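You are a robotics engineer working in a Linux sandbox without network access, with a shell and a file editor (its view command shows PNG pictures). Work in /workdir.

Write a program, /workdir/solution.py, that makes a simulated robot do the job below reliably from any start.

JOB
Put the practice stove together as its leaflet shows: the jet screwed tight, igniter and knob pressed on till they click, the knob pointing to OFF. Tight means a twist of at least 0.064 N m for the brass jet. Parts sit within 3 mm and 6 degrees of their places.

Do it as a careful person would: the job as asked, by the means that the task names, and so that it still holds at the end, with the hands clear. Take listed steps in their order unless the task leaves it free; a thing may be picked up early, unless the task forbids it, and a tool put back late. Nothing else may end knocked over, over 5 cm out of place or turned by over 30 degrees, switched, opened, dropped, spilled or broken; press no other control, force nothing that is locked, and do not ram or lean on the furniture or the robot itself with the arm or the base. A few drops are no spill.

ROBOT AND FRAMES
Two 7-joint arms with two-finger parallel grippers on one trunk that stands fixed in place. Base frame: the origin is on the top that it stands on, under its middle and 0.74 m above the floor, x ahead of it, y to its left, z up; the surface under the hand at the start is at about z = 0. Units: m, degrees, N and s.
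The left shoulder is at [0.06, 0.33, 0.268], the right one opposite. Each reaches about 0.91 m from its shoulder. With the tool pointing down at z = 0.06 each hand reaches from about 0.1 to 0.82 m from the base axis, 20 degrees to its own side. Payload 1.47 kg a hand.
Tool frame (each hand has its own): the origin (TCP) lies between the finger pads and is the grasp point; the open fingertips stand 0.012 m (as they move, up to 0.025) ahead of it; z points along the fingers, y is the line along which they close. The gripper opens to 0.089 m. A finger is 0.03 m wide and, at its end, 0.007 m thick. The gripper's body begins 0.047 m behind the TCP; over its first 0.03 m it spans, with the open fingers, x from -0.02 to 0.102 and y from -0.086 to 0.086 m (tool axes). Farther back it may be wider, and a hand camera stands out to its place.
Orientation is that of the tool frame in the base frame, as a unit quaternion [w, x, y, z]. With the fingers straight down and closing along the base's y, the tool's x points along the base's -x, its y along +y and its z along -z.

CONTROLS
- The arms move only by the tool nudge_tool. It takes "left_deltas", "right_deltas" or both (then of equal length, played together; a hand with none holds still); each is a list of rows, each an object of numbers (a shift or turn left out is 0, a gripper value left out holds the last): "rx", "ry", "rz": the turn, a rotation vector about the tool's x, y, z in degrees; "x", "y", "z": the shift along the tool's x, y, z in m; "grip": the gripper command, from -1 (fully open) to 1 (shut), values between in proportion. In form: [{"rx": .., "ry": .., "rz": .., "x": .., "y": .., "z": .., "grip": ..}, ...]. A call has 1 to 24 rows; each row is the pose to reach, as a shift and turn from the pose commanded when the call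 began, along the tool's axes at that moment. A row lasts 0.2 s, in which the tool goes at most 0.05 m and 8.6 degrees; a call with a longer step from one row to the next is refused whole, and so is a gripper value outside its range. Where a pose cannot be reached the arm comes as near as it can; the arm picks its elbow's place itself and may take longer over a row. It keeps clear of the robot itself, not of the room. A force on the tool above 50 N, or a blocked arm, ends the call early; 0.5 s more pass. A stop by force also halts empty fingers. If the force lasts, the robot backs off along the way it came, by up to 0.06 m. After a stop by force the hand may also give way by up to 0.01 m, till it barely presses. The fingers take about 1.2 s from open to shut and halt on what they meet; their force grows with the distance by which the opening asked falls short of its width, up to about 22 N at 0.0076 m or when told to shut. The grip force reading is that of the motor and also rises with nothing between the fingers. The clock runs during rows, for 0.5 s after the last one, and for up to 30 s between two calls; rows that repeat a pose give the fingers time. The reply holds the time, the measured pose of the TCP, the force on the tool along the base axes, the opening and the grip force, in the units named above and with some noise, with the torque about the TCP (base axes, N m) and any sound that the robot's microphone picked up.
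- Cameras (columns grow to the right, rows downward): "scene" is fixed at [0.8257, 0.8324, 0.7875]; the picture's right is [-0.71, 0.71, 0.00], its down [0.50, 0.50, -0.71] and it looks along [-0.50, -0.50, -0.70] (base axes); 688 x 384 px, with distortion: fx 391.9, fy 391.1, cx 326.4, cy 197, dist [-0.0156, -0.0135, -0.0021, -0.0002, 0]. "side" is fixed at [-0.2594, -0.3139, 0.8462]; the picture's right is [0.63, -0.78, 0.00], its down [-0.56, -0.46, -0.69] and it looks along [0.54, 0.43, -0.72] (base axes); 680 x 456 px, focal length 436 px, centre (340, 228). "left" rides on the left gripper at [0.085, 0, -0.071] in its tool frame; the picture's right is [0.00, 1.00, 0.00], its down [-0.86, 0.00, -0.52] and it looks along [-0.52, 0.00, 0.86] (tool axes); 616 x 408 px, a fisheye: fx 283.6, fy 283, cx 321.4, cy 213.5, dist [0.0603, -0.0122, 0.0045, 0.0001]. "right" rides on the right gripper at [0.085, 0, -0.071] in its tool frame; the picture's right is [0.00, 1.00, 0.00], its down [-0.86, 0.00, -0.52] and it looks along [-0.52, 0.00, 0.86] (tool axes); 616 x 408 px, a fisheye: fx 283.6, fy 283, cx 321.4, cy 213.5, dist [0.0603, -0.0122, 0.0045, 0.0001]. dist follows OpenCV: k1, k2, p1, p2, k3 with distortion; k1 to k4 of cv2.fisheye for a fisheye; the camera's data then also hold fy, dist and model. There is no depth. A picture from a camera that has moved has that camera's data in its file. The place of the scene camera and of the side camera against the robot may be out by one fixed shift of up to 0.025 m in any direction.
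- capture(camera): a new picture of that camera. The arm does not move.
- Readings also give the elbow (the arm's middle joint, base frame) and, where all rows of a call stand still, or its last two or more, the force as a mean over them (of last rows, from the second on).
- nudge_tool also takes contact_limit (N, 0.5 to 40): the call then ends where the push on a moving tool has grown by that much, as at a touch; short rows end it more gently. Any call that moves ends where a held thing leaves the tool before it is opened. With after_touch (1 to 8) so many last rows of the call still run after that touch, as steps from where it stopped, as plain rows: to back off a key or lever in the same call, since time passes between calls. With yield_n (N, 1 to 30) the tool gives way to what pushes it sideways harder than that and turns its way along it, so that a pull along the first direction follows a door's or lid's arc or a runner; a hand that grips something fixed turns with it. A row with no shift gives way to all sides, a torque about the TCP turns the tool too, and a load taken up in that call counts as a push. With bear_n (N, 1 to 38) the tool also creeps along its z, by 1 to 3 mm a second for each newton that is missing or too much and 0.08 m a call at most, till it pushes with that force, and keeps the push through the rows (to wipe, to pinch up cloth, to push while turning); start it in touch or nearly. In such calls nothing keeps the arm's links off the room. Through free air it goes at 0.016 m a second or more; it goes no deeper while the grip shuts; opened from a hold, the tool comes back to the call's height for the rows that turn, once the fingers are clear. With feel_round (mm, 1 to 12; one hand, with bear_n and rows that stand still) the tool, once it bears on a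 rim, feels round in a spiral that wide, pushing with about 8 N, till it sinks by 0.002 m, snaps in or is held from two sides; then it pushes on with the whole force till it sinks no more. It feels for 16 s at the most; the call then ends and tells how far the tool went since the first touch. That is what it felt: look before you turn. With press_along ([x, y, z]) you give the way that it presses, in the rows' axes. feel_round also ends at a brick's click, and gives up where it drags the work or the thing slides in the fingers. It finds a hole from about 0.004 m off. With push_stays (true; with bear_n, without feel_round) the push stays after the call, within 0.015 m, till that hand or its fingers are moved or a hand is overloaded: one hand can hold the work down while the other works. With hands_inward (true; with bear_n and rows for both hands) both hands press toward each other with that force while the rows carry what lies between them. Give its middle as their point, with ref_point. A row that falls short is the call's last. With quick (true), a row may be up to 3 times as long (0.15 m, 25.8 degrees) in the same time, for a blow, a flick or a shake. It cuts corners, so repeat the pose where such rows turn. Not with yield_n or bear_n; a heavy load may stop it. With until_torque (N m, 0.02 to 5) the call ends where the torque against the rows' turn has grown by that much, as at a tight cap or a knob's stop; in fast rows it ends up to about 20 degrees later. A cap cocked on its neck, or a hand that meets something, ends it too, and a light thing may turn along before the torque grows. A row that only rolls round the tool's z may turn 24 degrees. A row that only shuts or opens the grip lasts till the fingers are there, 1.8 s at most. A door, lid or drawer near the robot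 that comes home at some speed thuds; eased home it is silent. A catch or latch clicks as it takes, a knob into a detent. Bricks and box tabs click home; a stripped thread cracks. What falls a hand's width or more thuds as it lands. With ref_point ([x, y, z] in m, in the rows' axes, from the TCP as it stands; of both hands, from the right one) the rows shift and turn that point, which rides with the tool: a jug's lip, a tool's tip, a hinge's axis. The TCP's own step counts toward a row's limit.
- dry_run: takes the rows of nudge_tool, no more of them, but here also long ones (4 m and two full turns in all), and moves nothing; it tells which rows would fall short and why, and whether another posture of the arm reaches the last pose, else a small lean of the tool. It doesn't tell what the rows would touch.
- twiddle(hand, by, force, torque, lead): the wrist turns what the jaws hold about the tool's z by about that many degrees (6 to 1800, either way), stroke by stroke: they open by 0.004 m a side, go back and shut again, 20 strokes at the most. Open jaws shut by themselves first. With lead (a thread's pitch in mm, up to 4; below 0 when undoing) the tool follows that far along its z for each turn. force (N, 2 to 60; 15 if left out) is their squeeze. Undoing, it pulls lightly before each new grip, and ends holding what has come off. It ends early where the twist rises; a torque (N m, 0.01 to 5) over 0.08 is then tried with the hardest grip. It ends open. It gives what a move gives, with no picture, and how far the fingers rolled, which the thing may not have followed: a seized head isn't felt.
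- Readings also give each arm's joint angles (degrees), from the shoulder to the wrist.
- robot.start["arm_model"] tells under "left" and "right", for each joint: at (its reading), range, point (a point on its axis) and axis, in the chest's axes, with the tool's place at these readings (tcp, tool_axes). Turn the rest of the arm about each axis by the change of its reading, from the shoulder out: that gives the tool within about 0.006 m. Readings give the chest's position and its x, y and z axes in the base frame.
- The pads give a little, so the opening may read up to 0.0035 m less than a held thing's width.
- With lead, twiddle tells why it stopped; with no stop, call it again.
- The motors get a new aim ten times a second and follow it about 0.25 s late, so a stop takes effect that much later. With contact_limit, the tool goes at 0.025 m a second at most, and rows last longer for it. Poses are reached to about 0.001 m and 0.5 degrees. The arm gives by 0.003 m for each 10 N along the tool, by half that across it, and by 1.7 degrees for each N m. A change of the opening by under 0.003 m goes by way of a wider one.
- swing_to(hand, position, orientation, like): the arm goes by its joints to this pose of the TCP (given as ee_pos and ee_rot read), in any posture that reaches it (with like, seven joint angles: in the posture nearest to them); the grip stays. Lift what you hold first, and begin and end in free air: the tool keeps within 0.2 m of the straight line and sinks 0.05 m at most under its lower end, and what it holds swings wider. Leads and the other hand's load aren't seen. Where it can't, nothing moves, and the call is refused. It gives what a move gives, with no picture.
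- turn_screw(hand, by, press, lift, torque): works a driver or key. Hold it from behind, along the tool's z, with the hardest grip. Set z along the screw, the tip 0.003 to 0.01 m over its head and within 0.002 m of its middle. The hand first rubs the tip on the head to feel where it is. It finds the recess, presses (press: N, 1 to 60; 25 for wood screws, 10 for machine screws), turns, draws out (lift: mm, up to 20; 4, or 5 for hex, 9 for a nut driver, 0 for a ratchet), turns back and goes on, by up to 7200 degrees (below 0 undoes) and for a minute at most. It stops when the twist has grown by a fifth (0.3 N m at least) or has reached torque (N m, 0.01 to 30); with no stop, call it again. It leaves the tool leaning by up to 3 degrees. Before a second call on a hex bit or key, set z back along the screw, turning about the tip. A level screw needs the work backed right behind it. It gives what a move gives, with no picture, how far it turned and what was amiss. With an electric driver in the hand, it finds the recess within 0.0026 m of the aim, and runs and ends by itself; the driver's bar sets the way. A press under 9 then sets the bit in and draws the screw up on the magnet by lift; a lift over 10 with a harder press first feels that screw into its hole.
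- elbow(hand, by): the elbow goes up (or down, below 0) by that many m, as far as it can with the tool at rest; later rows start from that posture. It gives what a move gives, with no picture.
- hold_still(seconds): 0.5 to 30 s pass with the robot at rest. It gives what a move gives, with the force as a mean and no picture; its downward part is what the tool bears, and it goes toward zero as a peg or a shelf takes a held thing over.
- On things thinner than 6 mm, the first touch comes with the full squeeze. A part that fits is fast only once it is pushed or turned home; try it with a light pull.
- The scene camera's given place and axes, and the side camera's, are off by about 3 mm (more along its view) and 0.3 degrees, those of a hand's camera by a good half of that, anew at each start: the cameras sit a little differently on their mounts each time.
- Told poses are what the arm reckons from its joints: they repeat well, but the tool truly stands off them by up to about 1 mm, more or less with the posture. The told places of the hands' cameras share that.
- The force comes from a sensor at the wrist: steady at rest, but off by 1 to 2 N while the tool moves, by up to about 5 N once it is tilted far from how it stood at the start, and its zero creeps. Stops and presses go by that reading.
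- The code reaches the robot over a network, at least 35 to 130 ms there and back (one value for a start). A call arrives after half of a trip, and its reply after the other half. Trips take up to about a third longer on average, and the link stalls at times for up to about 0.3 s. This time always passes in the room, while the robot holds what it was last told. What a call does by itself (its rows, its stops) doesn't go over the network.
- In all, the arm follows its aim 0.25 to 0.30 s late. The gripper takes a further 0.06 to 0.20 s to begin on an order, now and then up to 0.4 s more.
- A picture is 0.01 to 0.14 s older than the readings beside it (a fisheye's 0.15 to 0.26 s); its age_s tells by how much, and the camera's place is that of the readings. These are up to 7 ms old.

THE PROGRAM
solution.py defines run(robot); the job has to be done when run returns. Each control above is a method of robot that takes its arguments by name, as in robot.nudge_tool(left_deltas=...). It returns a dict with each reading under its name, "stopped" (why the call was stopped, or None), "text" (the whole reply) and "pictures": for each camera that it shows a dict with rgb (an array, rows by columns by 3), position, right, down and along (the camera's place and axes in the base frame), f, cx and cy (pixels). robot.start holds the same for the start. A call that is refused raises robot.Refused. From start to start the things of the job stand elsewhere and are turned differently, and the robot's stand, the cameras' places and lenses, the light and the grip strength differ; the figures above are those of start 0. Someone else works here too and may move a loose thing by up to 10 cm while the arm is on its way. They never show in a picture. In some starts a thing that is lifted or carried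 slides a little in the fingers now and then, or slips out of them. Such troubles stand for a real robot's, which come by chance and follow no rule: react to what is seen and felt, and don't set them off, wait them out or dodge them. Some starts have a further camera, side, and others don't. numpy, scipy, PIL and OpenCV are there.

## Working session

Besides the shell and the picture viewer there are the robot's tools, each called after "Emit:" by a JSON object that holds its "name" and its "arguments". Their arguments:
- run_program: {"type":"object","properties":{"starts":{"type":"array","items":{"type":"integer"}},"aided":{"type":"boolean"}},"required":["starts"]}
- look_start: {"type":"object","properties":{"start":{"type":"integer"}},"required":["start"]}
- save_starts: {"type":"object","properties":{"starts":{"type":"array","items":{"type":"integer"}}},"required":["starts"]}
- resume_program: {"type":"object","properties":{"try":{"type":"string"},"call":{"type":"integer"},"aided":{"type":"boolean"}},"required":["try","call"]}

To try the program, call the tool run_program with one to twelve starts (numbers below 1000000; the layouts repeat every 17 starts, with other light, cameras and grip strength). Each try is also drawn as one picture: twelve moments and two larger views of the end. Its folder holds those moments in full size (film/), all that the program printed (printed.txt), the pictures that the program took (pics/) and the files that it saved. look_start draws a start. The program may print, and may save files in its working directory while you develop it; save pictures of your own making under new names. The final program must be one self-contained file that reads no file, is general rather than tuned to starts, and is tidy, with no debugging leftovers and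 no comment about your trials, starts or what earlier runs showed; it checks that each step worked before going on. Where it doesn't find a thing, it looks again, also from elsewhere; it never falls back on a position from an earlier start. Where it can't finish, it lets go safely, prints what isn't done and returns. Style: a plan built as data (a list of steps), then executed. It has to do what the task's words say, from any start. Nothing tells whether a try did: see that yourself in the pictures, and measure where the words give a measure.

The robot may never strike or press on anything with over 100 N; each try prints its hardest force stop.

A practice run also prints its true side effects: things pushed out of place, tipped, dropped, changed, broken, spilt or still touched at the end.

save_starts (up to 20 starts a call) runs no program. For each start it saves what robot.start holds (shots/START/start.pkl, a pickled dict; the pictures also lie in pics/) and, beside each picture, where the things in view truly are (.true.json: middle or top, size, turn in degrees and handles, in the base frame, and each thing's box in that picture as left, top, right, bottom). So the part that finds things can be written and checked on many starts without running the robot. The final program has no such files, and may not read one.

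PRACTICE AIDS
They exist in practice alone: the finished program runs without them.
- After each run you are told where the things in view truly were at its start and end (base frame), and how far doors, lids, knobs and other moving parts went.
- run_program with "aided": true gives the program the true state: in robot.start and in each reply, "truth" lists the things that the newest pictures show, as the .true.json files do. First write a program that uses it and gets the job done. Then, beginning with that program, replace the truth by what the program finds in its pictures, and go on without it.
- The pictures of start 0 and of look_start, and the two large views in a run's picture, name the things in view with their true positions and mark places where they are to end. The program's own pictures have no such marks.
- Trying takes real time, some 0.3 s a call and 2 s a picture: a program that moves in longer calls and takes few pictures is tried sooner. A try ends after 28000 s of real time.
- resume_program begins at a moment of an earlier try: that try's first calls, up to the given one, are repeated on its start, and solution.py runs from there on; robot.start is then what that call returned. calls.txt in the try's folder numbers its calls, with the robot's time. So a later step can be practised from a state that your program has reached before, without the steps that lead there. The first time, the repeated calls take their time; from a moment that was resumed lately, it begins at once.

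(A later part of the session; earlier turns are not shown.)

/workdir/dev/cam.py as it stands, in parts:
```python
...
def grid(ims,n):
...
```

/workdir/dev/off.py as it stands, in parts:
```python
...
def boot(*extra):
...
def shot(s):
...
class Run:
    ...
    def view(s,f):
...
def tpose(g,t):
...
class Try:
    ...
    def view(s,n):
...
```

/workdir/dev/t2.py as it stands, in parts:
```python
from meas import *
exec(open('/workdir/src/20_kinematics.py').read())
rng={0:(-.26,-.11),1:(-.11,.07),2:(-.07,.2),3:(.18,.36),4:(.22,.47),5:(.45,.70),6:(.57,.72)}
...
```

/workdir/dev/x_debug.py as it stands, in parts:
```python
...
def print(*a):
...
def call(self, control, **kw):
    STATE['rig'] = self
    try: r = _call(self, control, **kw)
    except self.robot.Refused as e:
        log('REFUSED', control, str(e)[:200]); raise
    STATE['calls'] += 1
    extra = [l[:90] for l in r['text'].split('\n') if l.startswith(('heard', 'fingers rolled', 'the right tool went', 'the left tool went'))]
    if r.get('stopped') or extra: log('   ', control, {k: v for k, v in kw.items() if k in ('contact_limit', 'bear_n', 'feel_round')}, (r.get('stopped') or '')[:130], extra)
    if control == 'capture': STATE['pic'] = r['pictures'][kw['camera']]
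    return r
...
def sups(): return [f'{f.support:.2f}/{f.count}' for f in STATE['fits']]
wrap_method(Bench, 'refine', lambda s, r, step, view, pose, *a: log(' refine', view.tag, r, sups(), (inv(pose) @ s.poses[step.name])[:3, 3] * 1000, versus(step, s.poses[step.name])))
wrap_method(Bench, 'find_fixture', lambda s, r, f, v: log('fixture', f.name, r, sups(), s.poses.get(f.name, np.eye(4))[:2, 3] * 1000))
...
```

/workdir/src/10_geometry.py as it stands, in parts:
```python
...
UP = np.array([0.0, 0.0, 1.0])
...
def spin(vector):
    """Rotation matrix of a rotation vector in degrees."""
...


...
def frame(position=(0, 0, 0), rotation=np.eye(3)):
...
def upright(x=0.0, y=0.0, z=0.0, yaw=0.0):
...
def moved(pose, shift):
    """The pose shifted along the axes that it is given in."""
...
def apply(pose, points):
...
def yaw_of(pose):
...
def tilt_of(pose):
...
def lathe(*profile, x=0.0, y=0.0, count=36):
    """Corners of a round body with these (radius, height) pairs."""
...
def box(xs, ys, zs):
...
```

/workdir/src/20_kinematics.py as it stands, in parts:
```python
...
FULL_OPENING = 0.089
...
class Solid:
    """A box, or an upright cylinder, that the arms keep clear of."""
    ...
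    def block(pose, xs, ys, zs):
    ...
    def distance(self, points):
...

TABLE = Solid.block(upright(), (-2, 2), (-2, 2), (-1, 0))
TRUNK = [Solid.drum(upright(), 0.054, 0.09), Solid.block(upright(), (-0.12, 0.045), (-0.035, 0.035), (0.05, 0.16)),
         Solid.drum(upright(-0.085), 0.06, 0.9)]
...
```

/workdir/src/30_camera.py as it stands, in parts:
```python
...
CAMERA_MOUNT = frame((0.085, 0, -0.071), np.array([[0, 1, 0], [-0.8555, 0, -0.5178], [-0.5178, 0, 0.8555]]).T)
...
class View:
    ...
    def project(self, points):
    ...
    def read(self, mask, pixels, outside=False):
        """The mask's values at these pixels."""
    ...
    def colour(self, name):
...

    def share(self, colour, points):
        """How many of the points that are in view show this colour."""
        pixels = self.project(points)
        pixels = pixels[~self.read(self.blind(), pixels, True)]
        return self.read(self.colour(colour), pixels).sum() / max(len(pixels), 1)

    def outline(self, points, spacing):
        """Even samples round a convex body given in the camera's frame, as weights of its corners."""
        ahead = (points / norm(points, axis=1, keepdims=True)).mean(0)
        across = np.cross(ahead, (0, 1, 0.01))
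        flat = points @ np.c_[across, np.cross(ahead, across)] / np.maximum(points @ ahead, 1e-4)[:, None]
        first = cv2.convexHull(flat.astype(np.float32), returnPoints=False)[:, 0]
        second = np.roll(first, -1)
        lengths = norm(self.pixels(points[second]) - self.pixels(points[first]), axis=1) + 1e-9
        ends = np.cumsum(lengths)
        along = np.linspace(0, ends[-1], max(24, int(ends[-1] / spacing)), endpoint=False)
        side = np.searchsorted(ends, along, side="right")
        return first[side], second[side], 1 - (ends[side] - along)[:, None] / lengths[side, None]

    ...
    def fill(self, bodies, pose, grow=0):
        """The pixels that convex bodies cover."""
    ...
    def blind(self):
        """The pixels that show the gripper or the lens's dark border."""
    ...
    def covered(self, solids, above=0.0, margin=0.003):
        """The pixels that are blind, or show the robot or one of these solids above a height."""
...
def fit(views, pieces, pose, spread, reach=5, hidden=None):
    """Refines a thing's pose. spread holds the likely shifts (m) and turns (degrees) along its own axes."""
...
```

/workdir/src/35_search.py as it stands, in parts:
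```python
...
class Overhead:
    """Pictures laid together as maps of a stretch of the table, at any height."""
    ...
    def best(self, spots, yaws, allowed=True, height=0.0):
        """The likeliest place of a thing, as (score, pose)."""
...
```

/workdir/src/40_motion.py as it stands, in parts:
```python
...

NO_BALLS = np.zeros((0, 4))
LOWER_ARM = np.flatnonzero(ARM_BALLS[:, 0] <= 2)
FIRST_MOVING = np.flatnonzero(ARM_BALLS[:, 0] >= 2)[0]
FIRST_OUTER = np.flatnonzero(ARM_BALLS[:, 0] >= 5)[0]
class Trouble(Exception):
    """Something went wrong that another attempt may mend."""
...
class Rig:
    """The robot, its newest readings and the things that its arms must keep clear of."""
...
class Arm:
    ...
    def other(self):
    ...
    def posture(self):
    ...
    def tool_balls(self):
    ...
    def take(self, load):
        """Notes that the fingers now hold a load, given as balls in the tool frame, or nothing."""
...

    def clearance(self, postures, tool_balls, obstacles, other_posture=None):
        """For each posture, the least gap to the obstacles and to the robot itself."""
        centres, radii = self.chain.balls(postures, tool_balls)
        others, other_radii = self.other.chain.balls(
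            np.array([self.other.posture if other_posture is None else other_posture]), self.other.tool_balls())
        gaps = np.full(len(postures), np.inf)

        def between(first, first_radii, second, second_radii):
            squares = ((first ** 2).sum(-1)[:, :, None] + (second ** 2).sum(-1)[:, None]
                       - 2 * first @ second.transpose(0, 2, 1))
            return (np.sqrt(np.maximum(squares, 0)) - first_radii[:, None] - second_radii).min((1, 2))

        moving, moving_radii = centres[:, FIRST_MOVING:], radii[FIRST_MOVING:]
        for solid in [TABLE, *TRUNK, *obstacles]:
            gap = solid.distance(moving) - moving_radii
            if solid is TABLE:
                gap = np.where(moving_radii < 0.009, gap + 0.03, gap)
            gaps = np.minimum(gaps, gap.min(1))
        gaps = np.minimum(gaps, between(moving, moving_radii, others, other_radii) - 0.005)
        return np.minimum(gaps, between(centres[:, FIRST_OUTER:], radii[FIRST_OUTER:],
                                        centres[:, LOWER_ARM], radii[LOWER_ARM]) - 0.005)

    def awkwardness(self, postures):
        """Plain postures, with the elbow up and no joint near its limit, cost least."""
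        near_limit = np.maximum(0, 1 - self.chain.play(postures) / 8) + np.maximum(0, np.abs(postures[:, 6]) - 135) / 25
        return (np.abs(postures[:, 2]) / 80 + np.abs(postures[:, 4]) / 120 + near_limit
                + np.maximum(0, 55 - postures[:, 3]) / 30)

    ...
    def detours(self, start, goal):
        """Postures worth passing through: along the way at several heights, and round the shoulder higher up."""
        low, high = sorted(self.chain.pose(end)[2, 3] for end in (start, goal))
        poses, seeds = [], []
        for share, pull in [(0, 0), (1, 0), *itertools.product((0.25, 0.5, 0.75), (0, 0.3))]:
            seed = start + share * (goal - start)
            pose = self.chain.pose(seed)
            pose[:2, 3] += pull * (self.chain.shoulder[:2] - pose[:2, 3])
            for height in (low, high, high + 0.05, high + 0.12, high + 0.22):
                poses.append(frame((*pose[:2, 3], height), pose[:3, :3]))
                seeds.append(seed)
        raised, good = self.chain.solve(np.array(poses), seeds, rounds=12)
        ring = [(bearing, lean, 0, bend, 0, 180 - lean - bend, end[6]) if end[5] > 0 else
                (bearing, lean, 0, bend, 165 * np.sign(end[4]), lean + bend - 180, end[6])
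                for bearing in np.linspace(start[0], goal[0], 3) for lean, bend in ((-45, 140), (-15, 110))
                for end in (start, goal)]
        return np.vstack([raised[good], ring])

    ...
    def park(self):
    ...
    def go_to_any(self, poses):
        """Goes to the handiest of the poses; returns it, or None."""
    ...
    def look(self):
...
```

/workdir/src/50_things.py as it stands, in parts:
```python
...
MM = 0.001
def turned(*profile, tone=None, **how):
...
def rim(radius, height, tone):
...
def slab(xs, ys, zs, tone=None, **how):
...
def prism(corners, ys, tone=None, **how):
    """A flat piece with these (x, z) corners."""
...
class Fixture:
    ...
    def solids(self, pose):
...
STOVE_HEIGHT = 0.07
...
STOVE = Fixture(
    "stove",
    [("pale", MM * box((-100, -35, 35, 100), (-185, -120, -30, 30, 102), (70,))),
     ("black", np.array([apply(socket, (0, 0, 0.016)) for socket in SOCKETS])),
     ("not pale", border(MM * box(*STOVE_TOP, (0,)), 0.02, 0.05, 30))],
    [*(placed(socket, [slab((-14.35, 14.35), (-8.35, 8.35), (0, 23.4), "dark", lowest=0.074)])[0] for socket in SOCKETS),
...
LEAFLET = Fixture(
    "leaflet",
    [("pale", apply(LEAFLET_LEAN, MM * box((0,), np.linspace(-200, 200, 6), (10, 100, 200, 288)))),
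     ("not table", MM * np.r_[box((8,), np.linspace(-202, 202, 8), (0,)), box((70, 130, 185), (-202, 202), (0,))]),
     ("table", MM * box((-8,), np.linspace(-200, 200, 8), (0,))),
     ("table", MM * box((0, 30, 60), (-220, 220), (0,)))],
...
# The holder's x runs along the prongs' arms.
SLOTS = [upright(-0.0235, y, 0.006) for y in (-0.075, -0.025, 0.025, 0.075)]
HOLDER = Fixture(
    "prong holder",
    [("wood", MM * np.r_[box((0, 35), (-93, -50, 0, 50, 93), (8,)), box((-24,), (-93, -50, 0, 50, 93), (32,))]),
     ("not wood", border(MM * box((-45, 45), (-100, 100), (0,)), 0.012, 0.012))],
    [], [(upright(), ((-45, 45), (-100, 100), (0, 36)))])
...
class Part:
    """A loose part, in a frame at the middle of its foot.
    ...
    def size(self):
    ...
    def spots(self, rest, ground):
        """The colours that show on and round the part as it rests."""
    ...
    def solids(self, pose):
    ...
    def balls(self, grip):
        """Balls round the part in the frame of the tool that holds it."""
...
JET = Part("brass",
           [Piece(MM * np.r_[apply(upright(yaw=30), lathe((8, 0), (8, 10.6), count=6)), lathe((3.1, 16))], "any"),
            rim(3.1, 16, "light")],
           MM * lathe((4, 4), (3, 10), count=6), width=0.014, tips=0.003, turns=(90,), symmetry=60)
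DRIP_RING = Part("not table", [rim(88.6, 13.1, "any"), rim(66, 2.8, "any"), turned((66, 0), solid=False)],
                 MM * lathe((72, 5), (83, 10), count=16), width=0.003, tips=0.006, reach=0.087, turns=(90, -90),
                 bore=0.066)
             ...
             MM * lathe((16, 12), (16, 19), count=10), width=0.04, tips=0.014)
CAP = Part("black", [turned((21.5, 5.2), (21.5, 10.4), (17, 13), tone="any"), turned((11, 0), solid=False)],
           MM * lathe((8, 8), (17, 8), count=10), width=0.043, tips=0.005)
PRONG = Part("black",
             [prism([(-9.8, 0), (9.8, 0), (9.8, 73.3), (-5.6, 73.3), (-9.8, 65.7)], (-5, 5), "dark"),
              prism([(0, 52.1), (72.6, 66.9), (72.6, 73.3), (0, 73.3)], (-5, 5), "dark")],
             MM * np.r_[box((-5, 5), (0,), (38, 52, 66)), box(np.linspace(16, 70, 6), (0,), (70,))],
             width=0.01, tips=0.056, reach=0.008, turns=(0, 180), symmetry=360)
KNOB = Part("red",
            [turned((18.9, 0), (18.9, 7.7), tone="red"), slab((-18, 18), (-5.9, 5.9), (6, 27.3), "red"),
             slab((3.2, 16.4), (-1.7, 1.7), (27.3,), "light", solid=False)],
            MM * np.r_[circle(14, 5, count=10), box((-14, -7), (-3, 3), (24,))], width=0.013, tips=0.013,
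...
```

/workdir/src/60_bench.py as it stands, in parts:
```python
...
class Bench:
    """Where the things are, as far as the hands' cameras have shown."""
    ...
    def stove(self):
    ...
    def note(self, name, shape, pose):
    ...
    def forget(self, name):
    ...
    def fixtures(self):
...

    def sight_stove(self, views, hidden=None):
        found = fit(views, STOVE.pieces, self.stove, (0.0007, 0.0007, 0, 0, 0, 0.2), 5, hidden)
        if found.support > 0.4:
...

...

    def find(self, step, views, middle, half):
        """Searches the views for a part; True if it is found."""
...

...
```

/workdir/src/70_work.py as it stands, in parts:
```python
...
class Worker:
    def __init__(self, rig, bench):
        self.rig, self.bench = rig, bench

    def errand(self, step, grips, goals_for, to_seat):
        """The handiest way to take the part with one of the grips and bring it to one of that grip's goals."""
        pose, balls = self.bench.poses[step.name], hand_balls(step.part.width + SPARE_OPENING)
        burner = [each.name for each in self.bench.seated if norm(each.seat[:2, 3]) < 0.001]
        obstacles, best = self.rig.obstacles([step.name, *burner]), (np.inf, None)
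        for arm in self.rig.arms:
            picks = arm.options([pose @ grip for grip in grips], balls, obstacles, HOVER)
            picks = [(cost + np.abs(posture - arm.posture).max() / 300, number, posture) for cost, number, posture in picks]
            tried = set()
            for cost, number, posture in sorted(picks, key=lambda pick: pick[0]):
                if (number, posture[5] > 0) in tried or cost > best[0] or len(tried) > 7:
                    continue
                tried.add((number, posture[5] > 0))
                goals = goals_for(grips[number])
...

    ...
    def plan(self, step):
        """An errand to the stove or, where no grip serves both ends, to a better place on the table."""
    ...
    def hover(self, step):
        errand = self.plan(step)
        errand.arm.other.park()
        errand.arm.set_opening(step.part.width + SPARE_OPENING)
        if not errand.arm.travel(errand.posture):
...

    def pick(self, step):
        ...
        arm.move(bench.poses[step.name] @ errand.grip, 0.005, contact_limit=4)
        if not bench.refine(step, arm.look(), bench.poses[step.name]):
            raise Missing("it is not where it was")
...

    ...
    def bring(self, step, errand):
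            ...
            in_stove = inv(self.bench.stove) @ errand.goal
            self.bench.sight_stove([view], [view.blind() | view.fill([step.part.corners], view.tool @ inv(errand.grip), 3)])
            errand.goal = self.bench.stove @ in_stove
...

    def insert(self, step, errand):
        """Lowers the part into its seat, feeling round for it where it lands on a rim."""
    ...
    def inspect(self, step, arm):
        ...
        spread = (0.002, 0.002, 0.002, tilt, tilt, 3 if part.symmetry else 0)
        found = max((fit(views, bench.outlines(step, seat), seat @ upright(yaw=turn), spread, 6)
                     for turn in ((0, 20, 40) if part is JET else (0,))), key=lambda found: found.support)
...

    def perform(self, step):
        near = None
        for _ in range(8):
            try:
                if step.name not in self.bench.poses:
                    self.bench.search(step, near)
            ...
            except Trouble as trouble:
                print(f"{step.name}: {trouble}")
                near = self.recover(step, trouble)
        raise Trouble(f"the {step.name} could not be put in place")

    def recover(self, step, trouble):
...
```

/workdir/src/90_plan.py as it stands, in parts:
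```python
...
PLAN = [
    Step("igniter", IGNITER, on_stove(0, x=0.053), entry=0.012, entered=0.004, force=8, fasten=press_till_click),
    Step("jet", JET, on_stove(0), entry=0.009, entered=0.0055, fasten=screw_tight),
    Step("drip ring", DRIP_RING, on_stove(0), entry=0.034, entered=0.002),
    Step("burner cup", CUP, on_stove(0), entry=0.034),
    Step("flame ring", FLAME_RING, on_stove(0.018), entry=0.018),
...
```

View /workdir/v/sv.png

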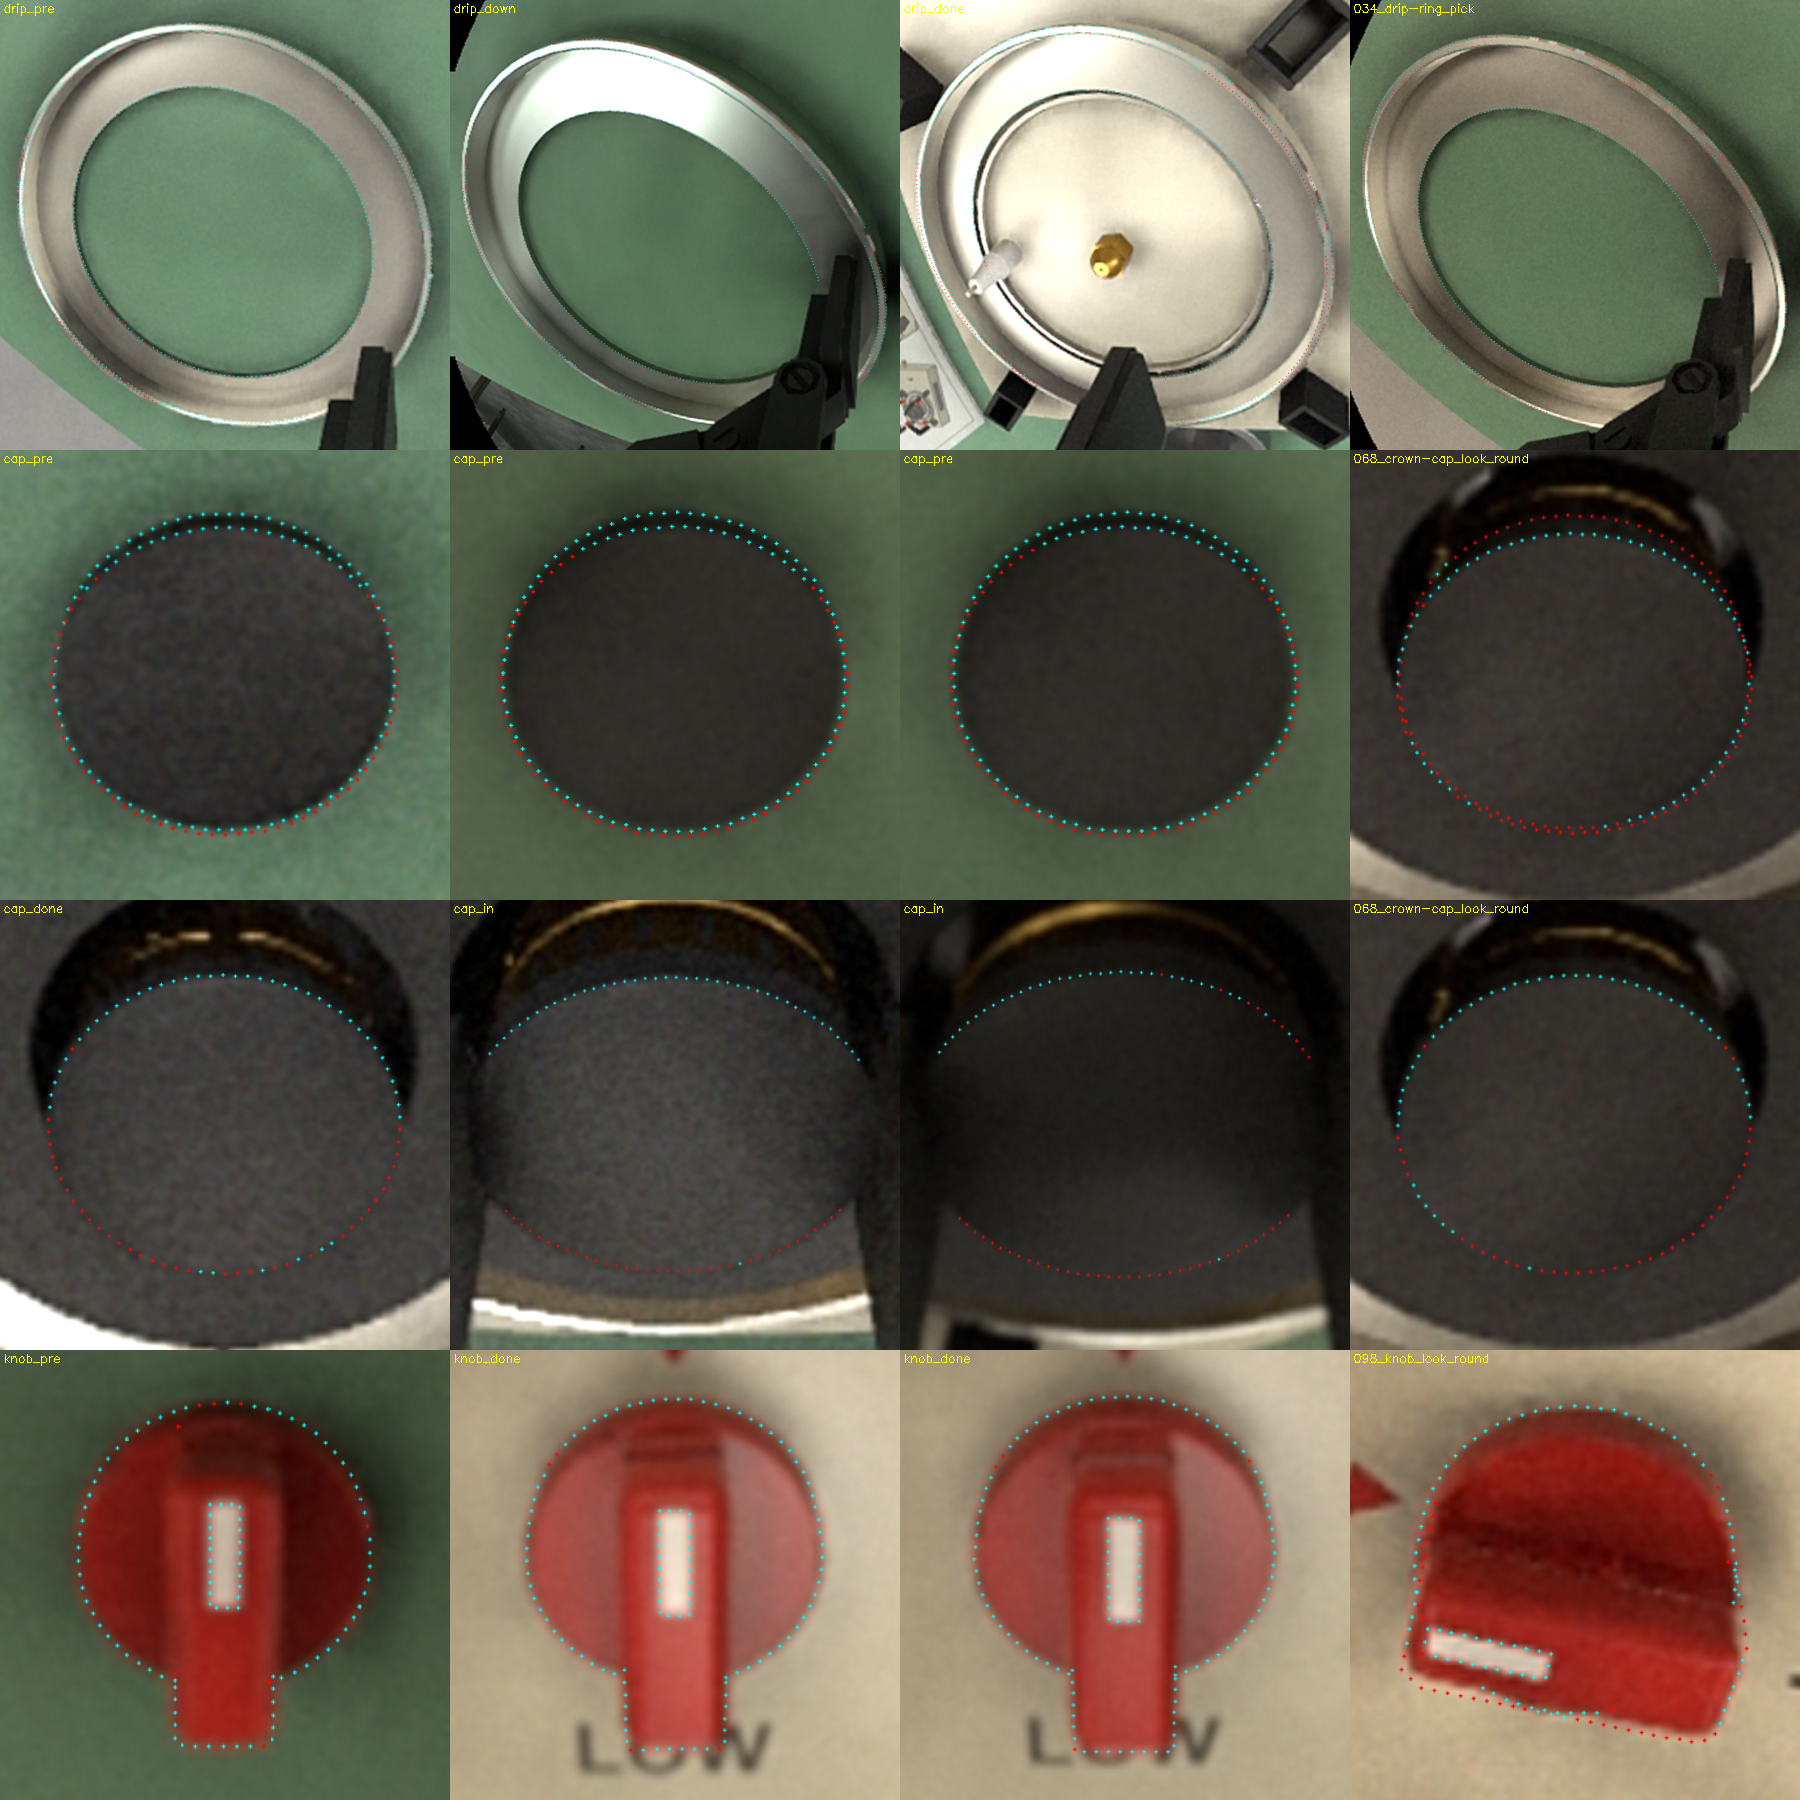

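```bash
cd /workdir; python3 - <<'E'
def sub(p,*pairs):
    s=open(p).read()
    for a,b in pairs:
        assert s.count(a)==1,(p,a,s.count(a)); s=s.replace(a,b)
    open(p,'w').write(s)
open('/workdir/dev/ed.py','w').write('''def sub(p,*pairs):
    p='/workdir/'+p; s=open(p).read()
    for a,b in pairs:
        assert s.count(a)==1,(p,a,s.count(a)); s=s.replace(a,b)
    open(p,'w').write(s)
def between(p,a,b,new):
    p='/workdir/'+p; s=open(p).read(); i=s.index(a); j=s.index(b,i+1) if b else len(s)
    open(p,'w').write(s[:i]+new+s[j:])
''')
import sys; sys.path.insert(0,'dev'); from ed import *
sub('src/50_things.py',
('''DRIP_RING = Part("not table", [rim(88.6, 13.1, "any"), rim(66, 2.8, "any"), turned((66, 0), solid=False)],''',
 '''DRIP_RING = Part("not table",
                 [rim(88.5, 13.2, "any"), rim(86.3, 13.2, "dark"), rim(65.8, 3.1, "dark"), turned((86, 0), solid=False)],'''),
('''CAP = Part("black", [turned((21.5, 5.2), (21.5, 10.4), (17, 13), tone="any"), turned((11, 0), solid=False)],
           MM * lathe((8, 8), (17, 8), count=10), width=0.043, tips=0.005)''',
 '''CAP = Part("black", [turned((21.5, 5.7), (21.5, 10.5), (10, 13), tone="dark"), turned((11, 0), solid=False)],
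           MM * lathe((8, 8), (17, 8), count=10), width=0.043, tips=0.004)'''),
('''[prism([(-9.8, 0), (9.8, 0), (9.8, 73.3), (-5.6, 73.3), (-9.8, 65.7)], (-5, 5), "dark"),
              prism([(0, 52.1), (72.6, 66.9), (72.6, 73.3), (0, 73.3)], (-5, 5), "dark")],''',
 '''[prism([(-10, 0), (10, 0), (10, 71.7), (-4, 71.7), (-10, 65)], (-5, 5), "dark"),
              prism([(0, 49.2), (72.4, 65.3), (72.4, 71.7), (0, 71.7)], (-5, 5), "dark")],'''),
('(38, 52, 66)), box(np.linspace(16, 70, 6), (0,), (70,))]','(38, 51, 64)), box(np.linspace(16, 70, 6), (0,), (68,))]'),
('tips=0.056','tips=0.054'),
('''            [turned((18.9, 0), (18.9, 7.7), tone="red"), slab((-18, 18), (-5.9, 5.9), (6, 27.3), "red"),
             slab((3.2, 16.4), (-1.7, 1.7), (27.3,), "light", solid=False)],''',
 '''            [turned((18.9, 0), (18.9, 7.9), tone="red"),
             prism([(-17.7, 6), (17.7, 6), (17.7, 24.4), (15.5, 26.9), (-15.5, 26.9), (-17.7, 24.4)], (-5.9, 5.9), "red"),
             slab((2.7, 15.9), (-1.7, 1.7), (26.9,), "light", solid=False)],'''),
('SLOTS = [upright(-0.0235, y, 0.006) for','SLOTS = [frame((-0.025, y, 0.0078), spin((0, 2, 0))) for'),
)
between('src/40_motion.py','    def clearance(','    def awkwardness(','''    def clearance(self, postures, tool_balls, obstacles, other_posture=None):
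        """For each posture, the least gap to the obstacles and, beyond the margin it keeps, to the robot itself."""
        centres, radii = self.chain.balls(postures, tool_balls)
        others, other_radii = self.other.chain.balls(
            np.array([self.other.posture if other_posture is None else other_posture]), self.other.tool_balls())

        def between(first, first_radii, second, second_radii):
            squares = ((first ** 2).sum(-1)[:, :, None] + (second ** 2).sum(-1)[:, None]
                       - 2 * first @ second.transpose(0, 2, 1))
            return (np.sqrt(np.maximum(squares, 0)) - first_radii[:, None] - second_radii).min((1, 2))

        moving, moving_radii = centres[:, FIRST_MOVING:], radii[FIRST_MOVING:]
        own = [between(moving, moving_radii, others, other_radii),
               between(centres[:, FIRST_OUTER:], radii[FIRST_OUTER:], centres[:, LOWER_ARM], radii[LOWER_ARM]),
               *((solid.distance(moving) - moving_radii).min(1) for solid in TRUNK)]
        fingers = 0.03 * (moving_radii < 0.009)
        return np.min([3 * (np.min(own, axis=0) - SELF_MARGIN), (moving[..., 2] - moving_radii + fingers).min(1),
                       *((solid.distance(moving) - moving_radii).min(1) for solid in obstacles)], axis=0)

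''')
sub('src/40_motion.py',('NO_BALLS = np.zeros((0, 4))\n','SELF_MARGIN = 0.018\nNO_BALLS = np.zeros((0, 4))\n'),
("[(0, 0), (1, 0), *itertools.product((0.25, 0.5, 0.75), (0, 0.3))]","[*itertools.product((0, 1), (0, -0.4)), *itertools.product((0.25, 0.5, 0.75), (0, 0.3))]"))
sub('src/20_kinematics.py',('TABLE = Solid.block(upright(), (-2, 2), (-2, 2), (-1, 0))\n',''))
between('src/30_camera.py','    def share(','    def outline(','''    def lacks(self, colour, points, hidden):
        """Whether most of the points that are in view fail to show this colour."""
        pixels = self.project(points)
        shown = self.read(self.colour(colour), pixels[~self.read(hidden, pixels, True)])
        return len(shown) > 3 and shown.mean() < 0.5

''')
between('src/60_bench.py','    def sight_stove(','    def find(','''    def sight_stove(self, views, held=lambda view: False):
        prongs = [solid for step in self.seated if step.part is PRONG for solid in self.rig.solids[step.name]]
        found = fit(views, STOVE.pieces, self.stove, (0.0007, 0.0007, 0, 0, 0, 0.2), 5,
                    [view.covered(prongs, STOVE_HEIGHT + 0.023) | held(view) for view in views])
        if found.support > 0.8 and found.count > 60:
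            self.note(STOVE.name, STOVE, found.pose)

    def outlines(self, step, pose):
        """The part's pieces, without what a slot or a socket hides."""
        if step.part is PRONG and tilt_of(pose) < 20:
            return [replace(piece, lowest=0.029) for piece in step.part.pieces]
        return step.part.pieces

    def hidden(self, view, step):
        """The pixels in which something may stand in front of the part."""
        pose = self.poses[step.name]
        return view.covered(self.fixtures(), apply(pose, step.part.core)[:, 2].min())

    def sight(self, step, view):
        """Notes the part's exact place from a close view; False if it isn't about where it was."""
        part, pose = step.part, self.poses[step.name]
        rest = inv(upright(*pose[:3, 3], yaw_of(pose))) @ pose
        overhead = Overhead([view], [self.hidden(view, step)], pose[:2, 3], np.full(2, part.size[0] + 0.04), 0.001)
        turns = np.arange(-9, 10, 3) if part is PRONG else np.arange(0, part.symmetry or 1, 6)
        score, place = overhead.best(part.spots(rest, "not black" if part is PRONG else "table"), yaw_of(pose) + turns,
                                     norm(overhead.grid[..., :2] - pose[:2, 3], axis=-1) < 0.018, pose[2, 3])
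        if score > 0.5:
            self.note(step.name, part, place @ rest)
        return self.refine(step, view, (0, 20, 40) if part is JET else (0,))

    def refine(self, step, view, turns=(0,)):
        """Lays the part's outlines on a close view; False if the view shows that it isn't there."""
        part, pose, hidden = step.part, self.poses[step.name], self.hidden(view, step)
        spread = (0.002, 0.002, 0, 0, 0, 6 if part.symmetry else 0)
        found = max((fit([view], self.outlines(step, pose), pose @ upright(yaw=turn), spread, 6, [hidden])
                     for turn in turns), key=lambda found: found.support)
        if found.support > 0.5 and found.count > 20:
            self.note(step.name, part, found.pose)
        return not view.lacks(part.colour, apply(self.poses[step.name], part.core), hidden)

''')
sub('src/70_work.py',
('bench.refine(step, arm.look(), bench.poses[step.name])','bench.refine(step, arm.look())'),
('''self.bench.sight_stove([view], [view.blind() | view.fill([step.part.corners], view.tool @ inv(errand.grip), 3)])''',
 '''self.bench.sight_stove([view], lambda view: view.fill([step.part.corners], view.tool @ inv(errand.grip), 3))'''),
('''        self.rig, self.bench = rig, bench
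''','''        self.rig, self.bench = rig, bench
        self.tried = []

    def drawback(self, arm, posture, part_pose):
        """A posture counts as worse if it is far off, has been tried in vain, or hides the part from the camera."""
        eye = (arm.chain.pose(posture) @ CAMERA_MOUNT)[:3, 3]
        sight = np.linspace(eye, part_pose[:3, 3] + 0.005 * UP, 30)
        blocked = any(solid.distance(sight).min() < 0.01 for solid in self.rig.solids[STOVE.name][:1])
        return (np.abs(posture - arm.posture).max() / 300 + 0.7 * (blocked and part_pose[2, 3] < STOVE_HEIGHT / 2)
                + 1.5 * sum(other is arm and np.abs(posture - earlier).max() < 40 for other, earlier in self.tried))
'''),
('''            picks = [(cost + np.abs(posture - arm.posture).max() / 300, number, posture) for cost, number, posture in picks]
            tried = set()
''','''            picks = [(cost + self.drawback(arm, posture, pose), number, posture) for cost, number, posture in picks]
            weighed = set()
'''),
('''in tried or cost > best[0] or len(tried) > 7:''','''in weighed or cost > best[0] or len(weighed) > 7:'''),
('''                tried.add((number''','''                weighed.add((number'''),
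('''        errand = self.plan(step)
        errand.arm.other.park()
''','''        errand = self.latest = self.plan(step)
        errand.arm.other.park()
'''),
('''        self.tried = []
''','''        self.latest, self.tried = None, []
'''),
('''        near = None
        for _ in range(8):
            try:
''','''        near, self.tried = None, []
        for _ in range(8):
            try:
                self.latest = None
'''),
('''                print(f"{step.name}: {trouble}")
''','''                print(f"{step.name}: {trouble}")
                if self.latest:
                    self.tried.append((self.latest.arm, self.latest.posture))
'''),
('''        found = max((fit(views, bench.outlines(step, seat), seat''','''        pieces = [rim(21.5, 10.6, "light")] if part is CAP else bench.outlines(step, seat)
        found = max((fit(views, pieces, seat'''),
)
sub('dev/x_debug.py',("lambda s, r, step, view, pose, *a: log(' refine', view.tag, r, sups(), (inv(pose) @ s.poses[step.name])[:3, 3] * 1000,","lambda s, r, step, view, *a: log(' refine', view.tag, r, sups(), s.poses[step.name][:3, 3] * 1000,"),
("log('REFUSED', control, str(e)[:200])","log('REFUSED', control, str(e)[:200], np.array(kw.get('like', 0)).round(0))"))
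E
cat > dev/h1.py <<'E'
# offline planning test: layouts, optionally with the target moved
from off import *
g=boot(); globals().update(g); np.set_printoptions(precision=0,suppress=True,linewidth=200)
TN={'igniter':'spark igniter','jet':'brass jet','flame ring':'brass flame ring','crown':'brass crown','knob':'stove knob'}
def tp(t):
    n=t['name']; p=tpose(g,t)
    if n=='stove leaflet': p=p@upright(0,-.0965,0,90)
    if n=='prong holder': p=p@upright(yaw=90)
    return p
class Tab:
    def __init__(s):
        s.cell=.003; s.grid=np.stack(np.meshgrid(np.arange(-.3,.9,.003),np.arange(-.8,.9,.003),0,indexing='ij'),-1)[:,:,0]
    def layer(s,*a): G=s.grid; return (G[...,0]>-.1)&(G[...,0]<.7)&(G[...,1]>-.45)&(G[...,1]<.7)
def world(s):
    rb=shot(s); rig=Rig(rb); b=Bench(rig,PLAN); T={t['name']:tp(t) for t in rb.start['truth']}; b.table=Tab()
    b.note('stove',STOVE,T['practice stove']); b.note('leaflet',LEAFLET,T['stove leaflet']); b.note('prong holder',HOLDER,T['prong holder'])
    for st in PLAN:
        n=TN.get(st.name,st.name)
        if st.slot is not None: b.note(st.name,st.part,T['prong holder']@st.slot)
        elif n in T: b.note(st.name,st.part,T[n])
    log=[]
    def setq(arm,q):
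        P=arm.chain.pose(q); rig.now[arm.name+'_joint angles']=q; rig.now[arm.name+'_ee_pos']=P[:3,3]; rig.now[arm.name+'_ee_rot']=np.roll(Rotation.from_matrix(P[:3,:3]).as_quat(),1)
    def call(control,**k):
        if control=='swing_to':
            arm=[a for a in rig.arms if a.name==k['hand']][0]; setq(arm,np.array(k['like'])); log.append(k['position'][2])
        if control=='nudge_tool':
            for a in rig.arms:
                rows=k.get(a.name+'_deltas')
                if rows and 'grip' in rows[-1]: rig.now[a.name+'_opening']=(1-rows[-1]['grip'])/2*FULL_OPENING
        return dict(stopped=None,text='')
    rig.call=call
    for a in rig.arms: setq(a,a.rest)
    return rig,b,Worker(rig,b),log
def do(rig,b,W,log,st):
    out=''
    for k in range(3):
        e=W.hover(st); arm=e.arm; lean=180-tilt_of(e.grip); P=b.forget(st.name)
        rig.now[arm.name+'_opening']=st.part.width; arm.take(st.part.balls(e.grip)); del log[:]
        ok=arm.go_to_any([moved(e.goal@e.grip,(st.entry+.035)*UP)]) is not None; arm.take(None)
        if not ok: raise Trouble('no carry')
        out+=arm.name[0]+('F' if e.posture[5]<0 else '')+(f'[lean {lean:.0f} from {P[:2,3]*1000}]' if not e.to_seat else '')+f'{(max(log)-(arm.pose[2,3] if e.to_seat else 0))*100:.0f}/{len(log)} '
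        b.note(st.name,st.part,e.goal)
        if e.to_seat: b.seated.append(st); return out
    raise Trouble('loop')
if __name__=='__main__':
  for s in map(int,sys.argv[1:]):
    rig,b,W,log=world(s); t0=time.time(); out=[]
    for st in PLAN:
        if st.name not in b.poses: out.append(st.name+' unseen'); continue
        P=b.poses[st.name]
        try: out.append(do(rig,b,W,log,st))
        except Trouble as e:
            out.append(f'**{st.name} {P[:2,3]*1000}: {e}**'); b.note(st.name,st.part,b.stove@st.seat); b.seated.append(st)
    print(s,'%.0fs'%(time.time()-t0),'|'.join(out),flush=True)
E
cd dev; export OMP_NUM_THREADS=1 OPENBLAS_NUM_THREADS=1; (python3 h1.py 0 1 2 3 4 5 6 7 8 > /tmp/a.txt 2>&1 &  python3 h1.py 9 10 11 12 13 14 15 16 > /tmp/b.txt 2>&1; wait); cat /tmp/a.txt /tmp/b.txt
```

```text
0 25s l5/6 |lF[lean 0 from [165. 201.]]27/16 l0/6 |l12/8 |l[lean 15 from [240. 419.]]12/1 l0/4 |l0/6 |l0/5 |l0/4 |l1/7 |l3/6 |r2/9 |r1/4 |r0/4 |**knob [115. 215.]: the hand finds no way to it**
1 68s r5/5 |**jet [ -4. 238.]: no carry**|l0/7 |r5/10 |l0/11 |rF15/9 |rF16/12 |r[lean 30 from [ 135. -405.]]15/8 r5/7 |r6/6 |l16/10 |r0/6 |r0/4 |r0/3 
2 29s l[lean 30 from [138. 399.]]10/3 l5/7 |l[lean 30 from [130. 237.]]14/8 l5/4 |**drip ring [560. 471.]: the hand finds no way to it**|r1/5 |l0/6 |r1/4 |r0/8 |r1/7 |r2/5 |r5/7 |r0/5 |r0/3 |rF[lean 45 from [  90. -231.]]10/4 l0/3 
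3 22s l5/3 |r[lean 15 from [481. 124.]]14/3 l5/5 |l0/4 |l0/3 |l0/8 |l1/5 |r0/3 |r0/6 |r2/5 |r5/7 |r0/5 |r0/3 |l[lean 15 from [ 193. -307.]]11/4 l0/2 
4 21s lF[lean 15 from [164. 271.]]14/4 l5/2 |lF[lean 15 from [139. 414.]]9/2 l5/6 |l0/6 |l0/4 |l0/8 |l1/5 |rF9/8 |r1/6 |r1/5 |r5/8 |r0/5 |r0/3 |l0/4 
5 15s r22/7 |r1/6 |l0/6 |l0/4 |l0/8 |l1/4 |r0/3 |r1/7 |r2/5 |r5/7 |r0/5 |r0/3 |**knob [124.  12.]: neither hand can get at it**
6 21s **igniter [340. 328.]: neither hand can get at it**|r[lean 15 from [471. 143.]]14/3 l5/4 |l0/6 |r1/5 |l0/7 |r1/5 |r[lean 15 from [  97. -149.]]10/4 r0/4 |l[lean 15 from [ 187. -220.]]8/2 l1/5 |r2/5 |r5/7 |r0/5 |r0/3 |l0/2 
7 12s lF7/6 |r5/4 |l0/6 |l0/4 |l0/8 |rF10/13 |r0/6 |l1/4 |r0/4 |r5/7 |r0/5 |r0/3 |l0/6 
8 18s r0/3 |**jet [120. -15.]: neither hand can get at it**|l12/5 |r1/5 |l0/8 |r1/5 |r0/6 |rF8/6 |r12/7 |r12/7 |r0/6 |l1/5 |rF8/11 
9 15s r0/4 |lF7/11 |l5/5 |r0/6 |l1/4 |l5/4 |r1/4 |r0/5 |r1/5 |r5/7 |r0/5 |r0/3 |l0/3 
10 12s r5/5 |l5/4 |l0/6 |r5/6 |l0/7 |r1/6 |r5/7 |r1/3 |r0/4 |r5/8 |r0/5 |r0/3 |r0/2 
11 21s l5/3 |r5/6 |l7/7 |lF[lean 0 from [ 69. 506.]]22/6 l0/4 |l0/4 |l1/4 |r2/6 |l0/4 |l6/9 |r5/7 |r0/4 |r5/4 |l[lean 15 from [109.  39.]]11/3 l0/3 
12 14s r0/4 |r5/4 |l1/7 |l0/4 |l0/6 |r0/4 |l0/3 |rF6/6 |r5/7 |r5/8 |r1/5 |r0/3 |r1/4 
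13 20s l[lean 30 from [148. 392.]]10/3 l5/8 |l[lean 15 from [233. 410.]]10/3 l5/6 |l5/5 |l0/4 |l0/6 |r1/5 |r1/5 |l1/7 |r1/5 |r5/7 |r0/5 |r0/3 |rF1/10 
14 15s l1/4 |l5/4 |l1/7 |r0/4 |lF7/6 |r0/5 |l2/5 |rF7/6 |r0/6 |r5/8 |r0/5 |r0/3 |r12/4 
15 15s l5/5 |l5/4 |l0/6 |r1/5 |l0/8 |l2/5 |rF1/9 |l1/7 |r2/5 |r5/7 |r0/5 |r0/3 |l0/2 
16 20s r[lean 45 from [105.  14.]]14/8 l5/4 |l5/3 |l0/4 |r1/3 |l2/4 |r0/6 |l1/4 |l[lean 15 from [  79. -140.]]8/2 l0/3 |r0/4 |r5/7 |r0/5 |r0/3 |l0/3 
```

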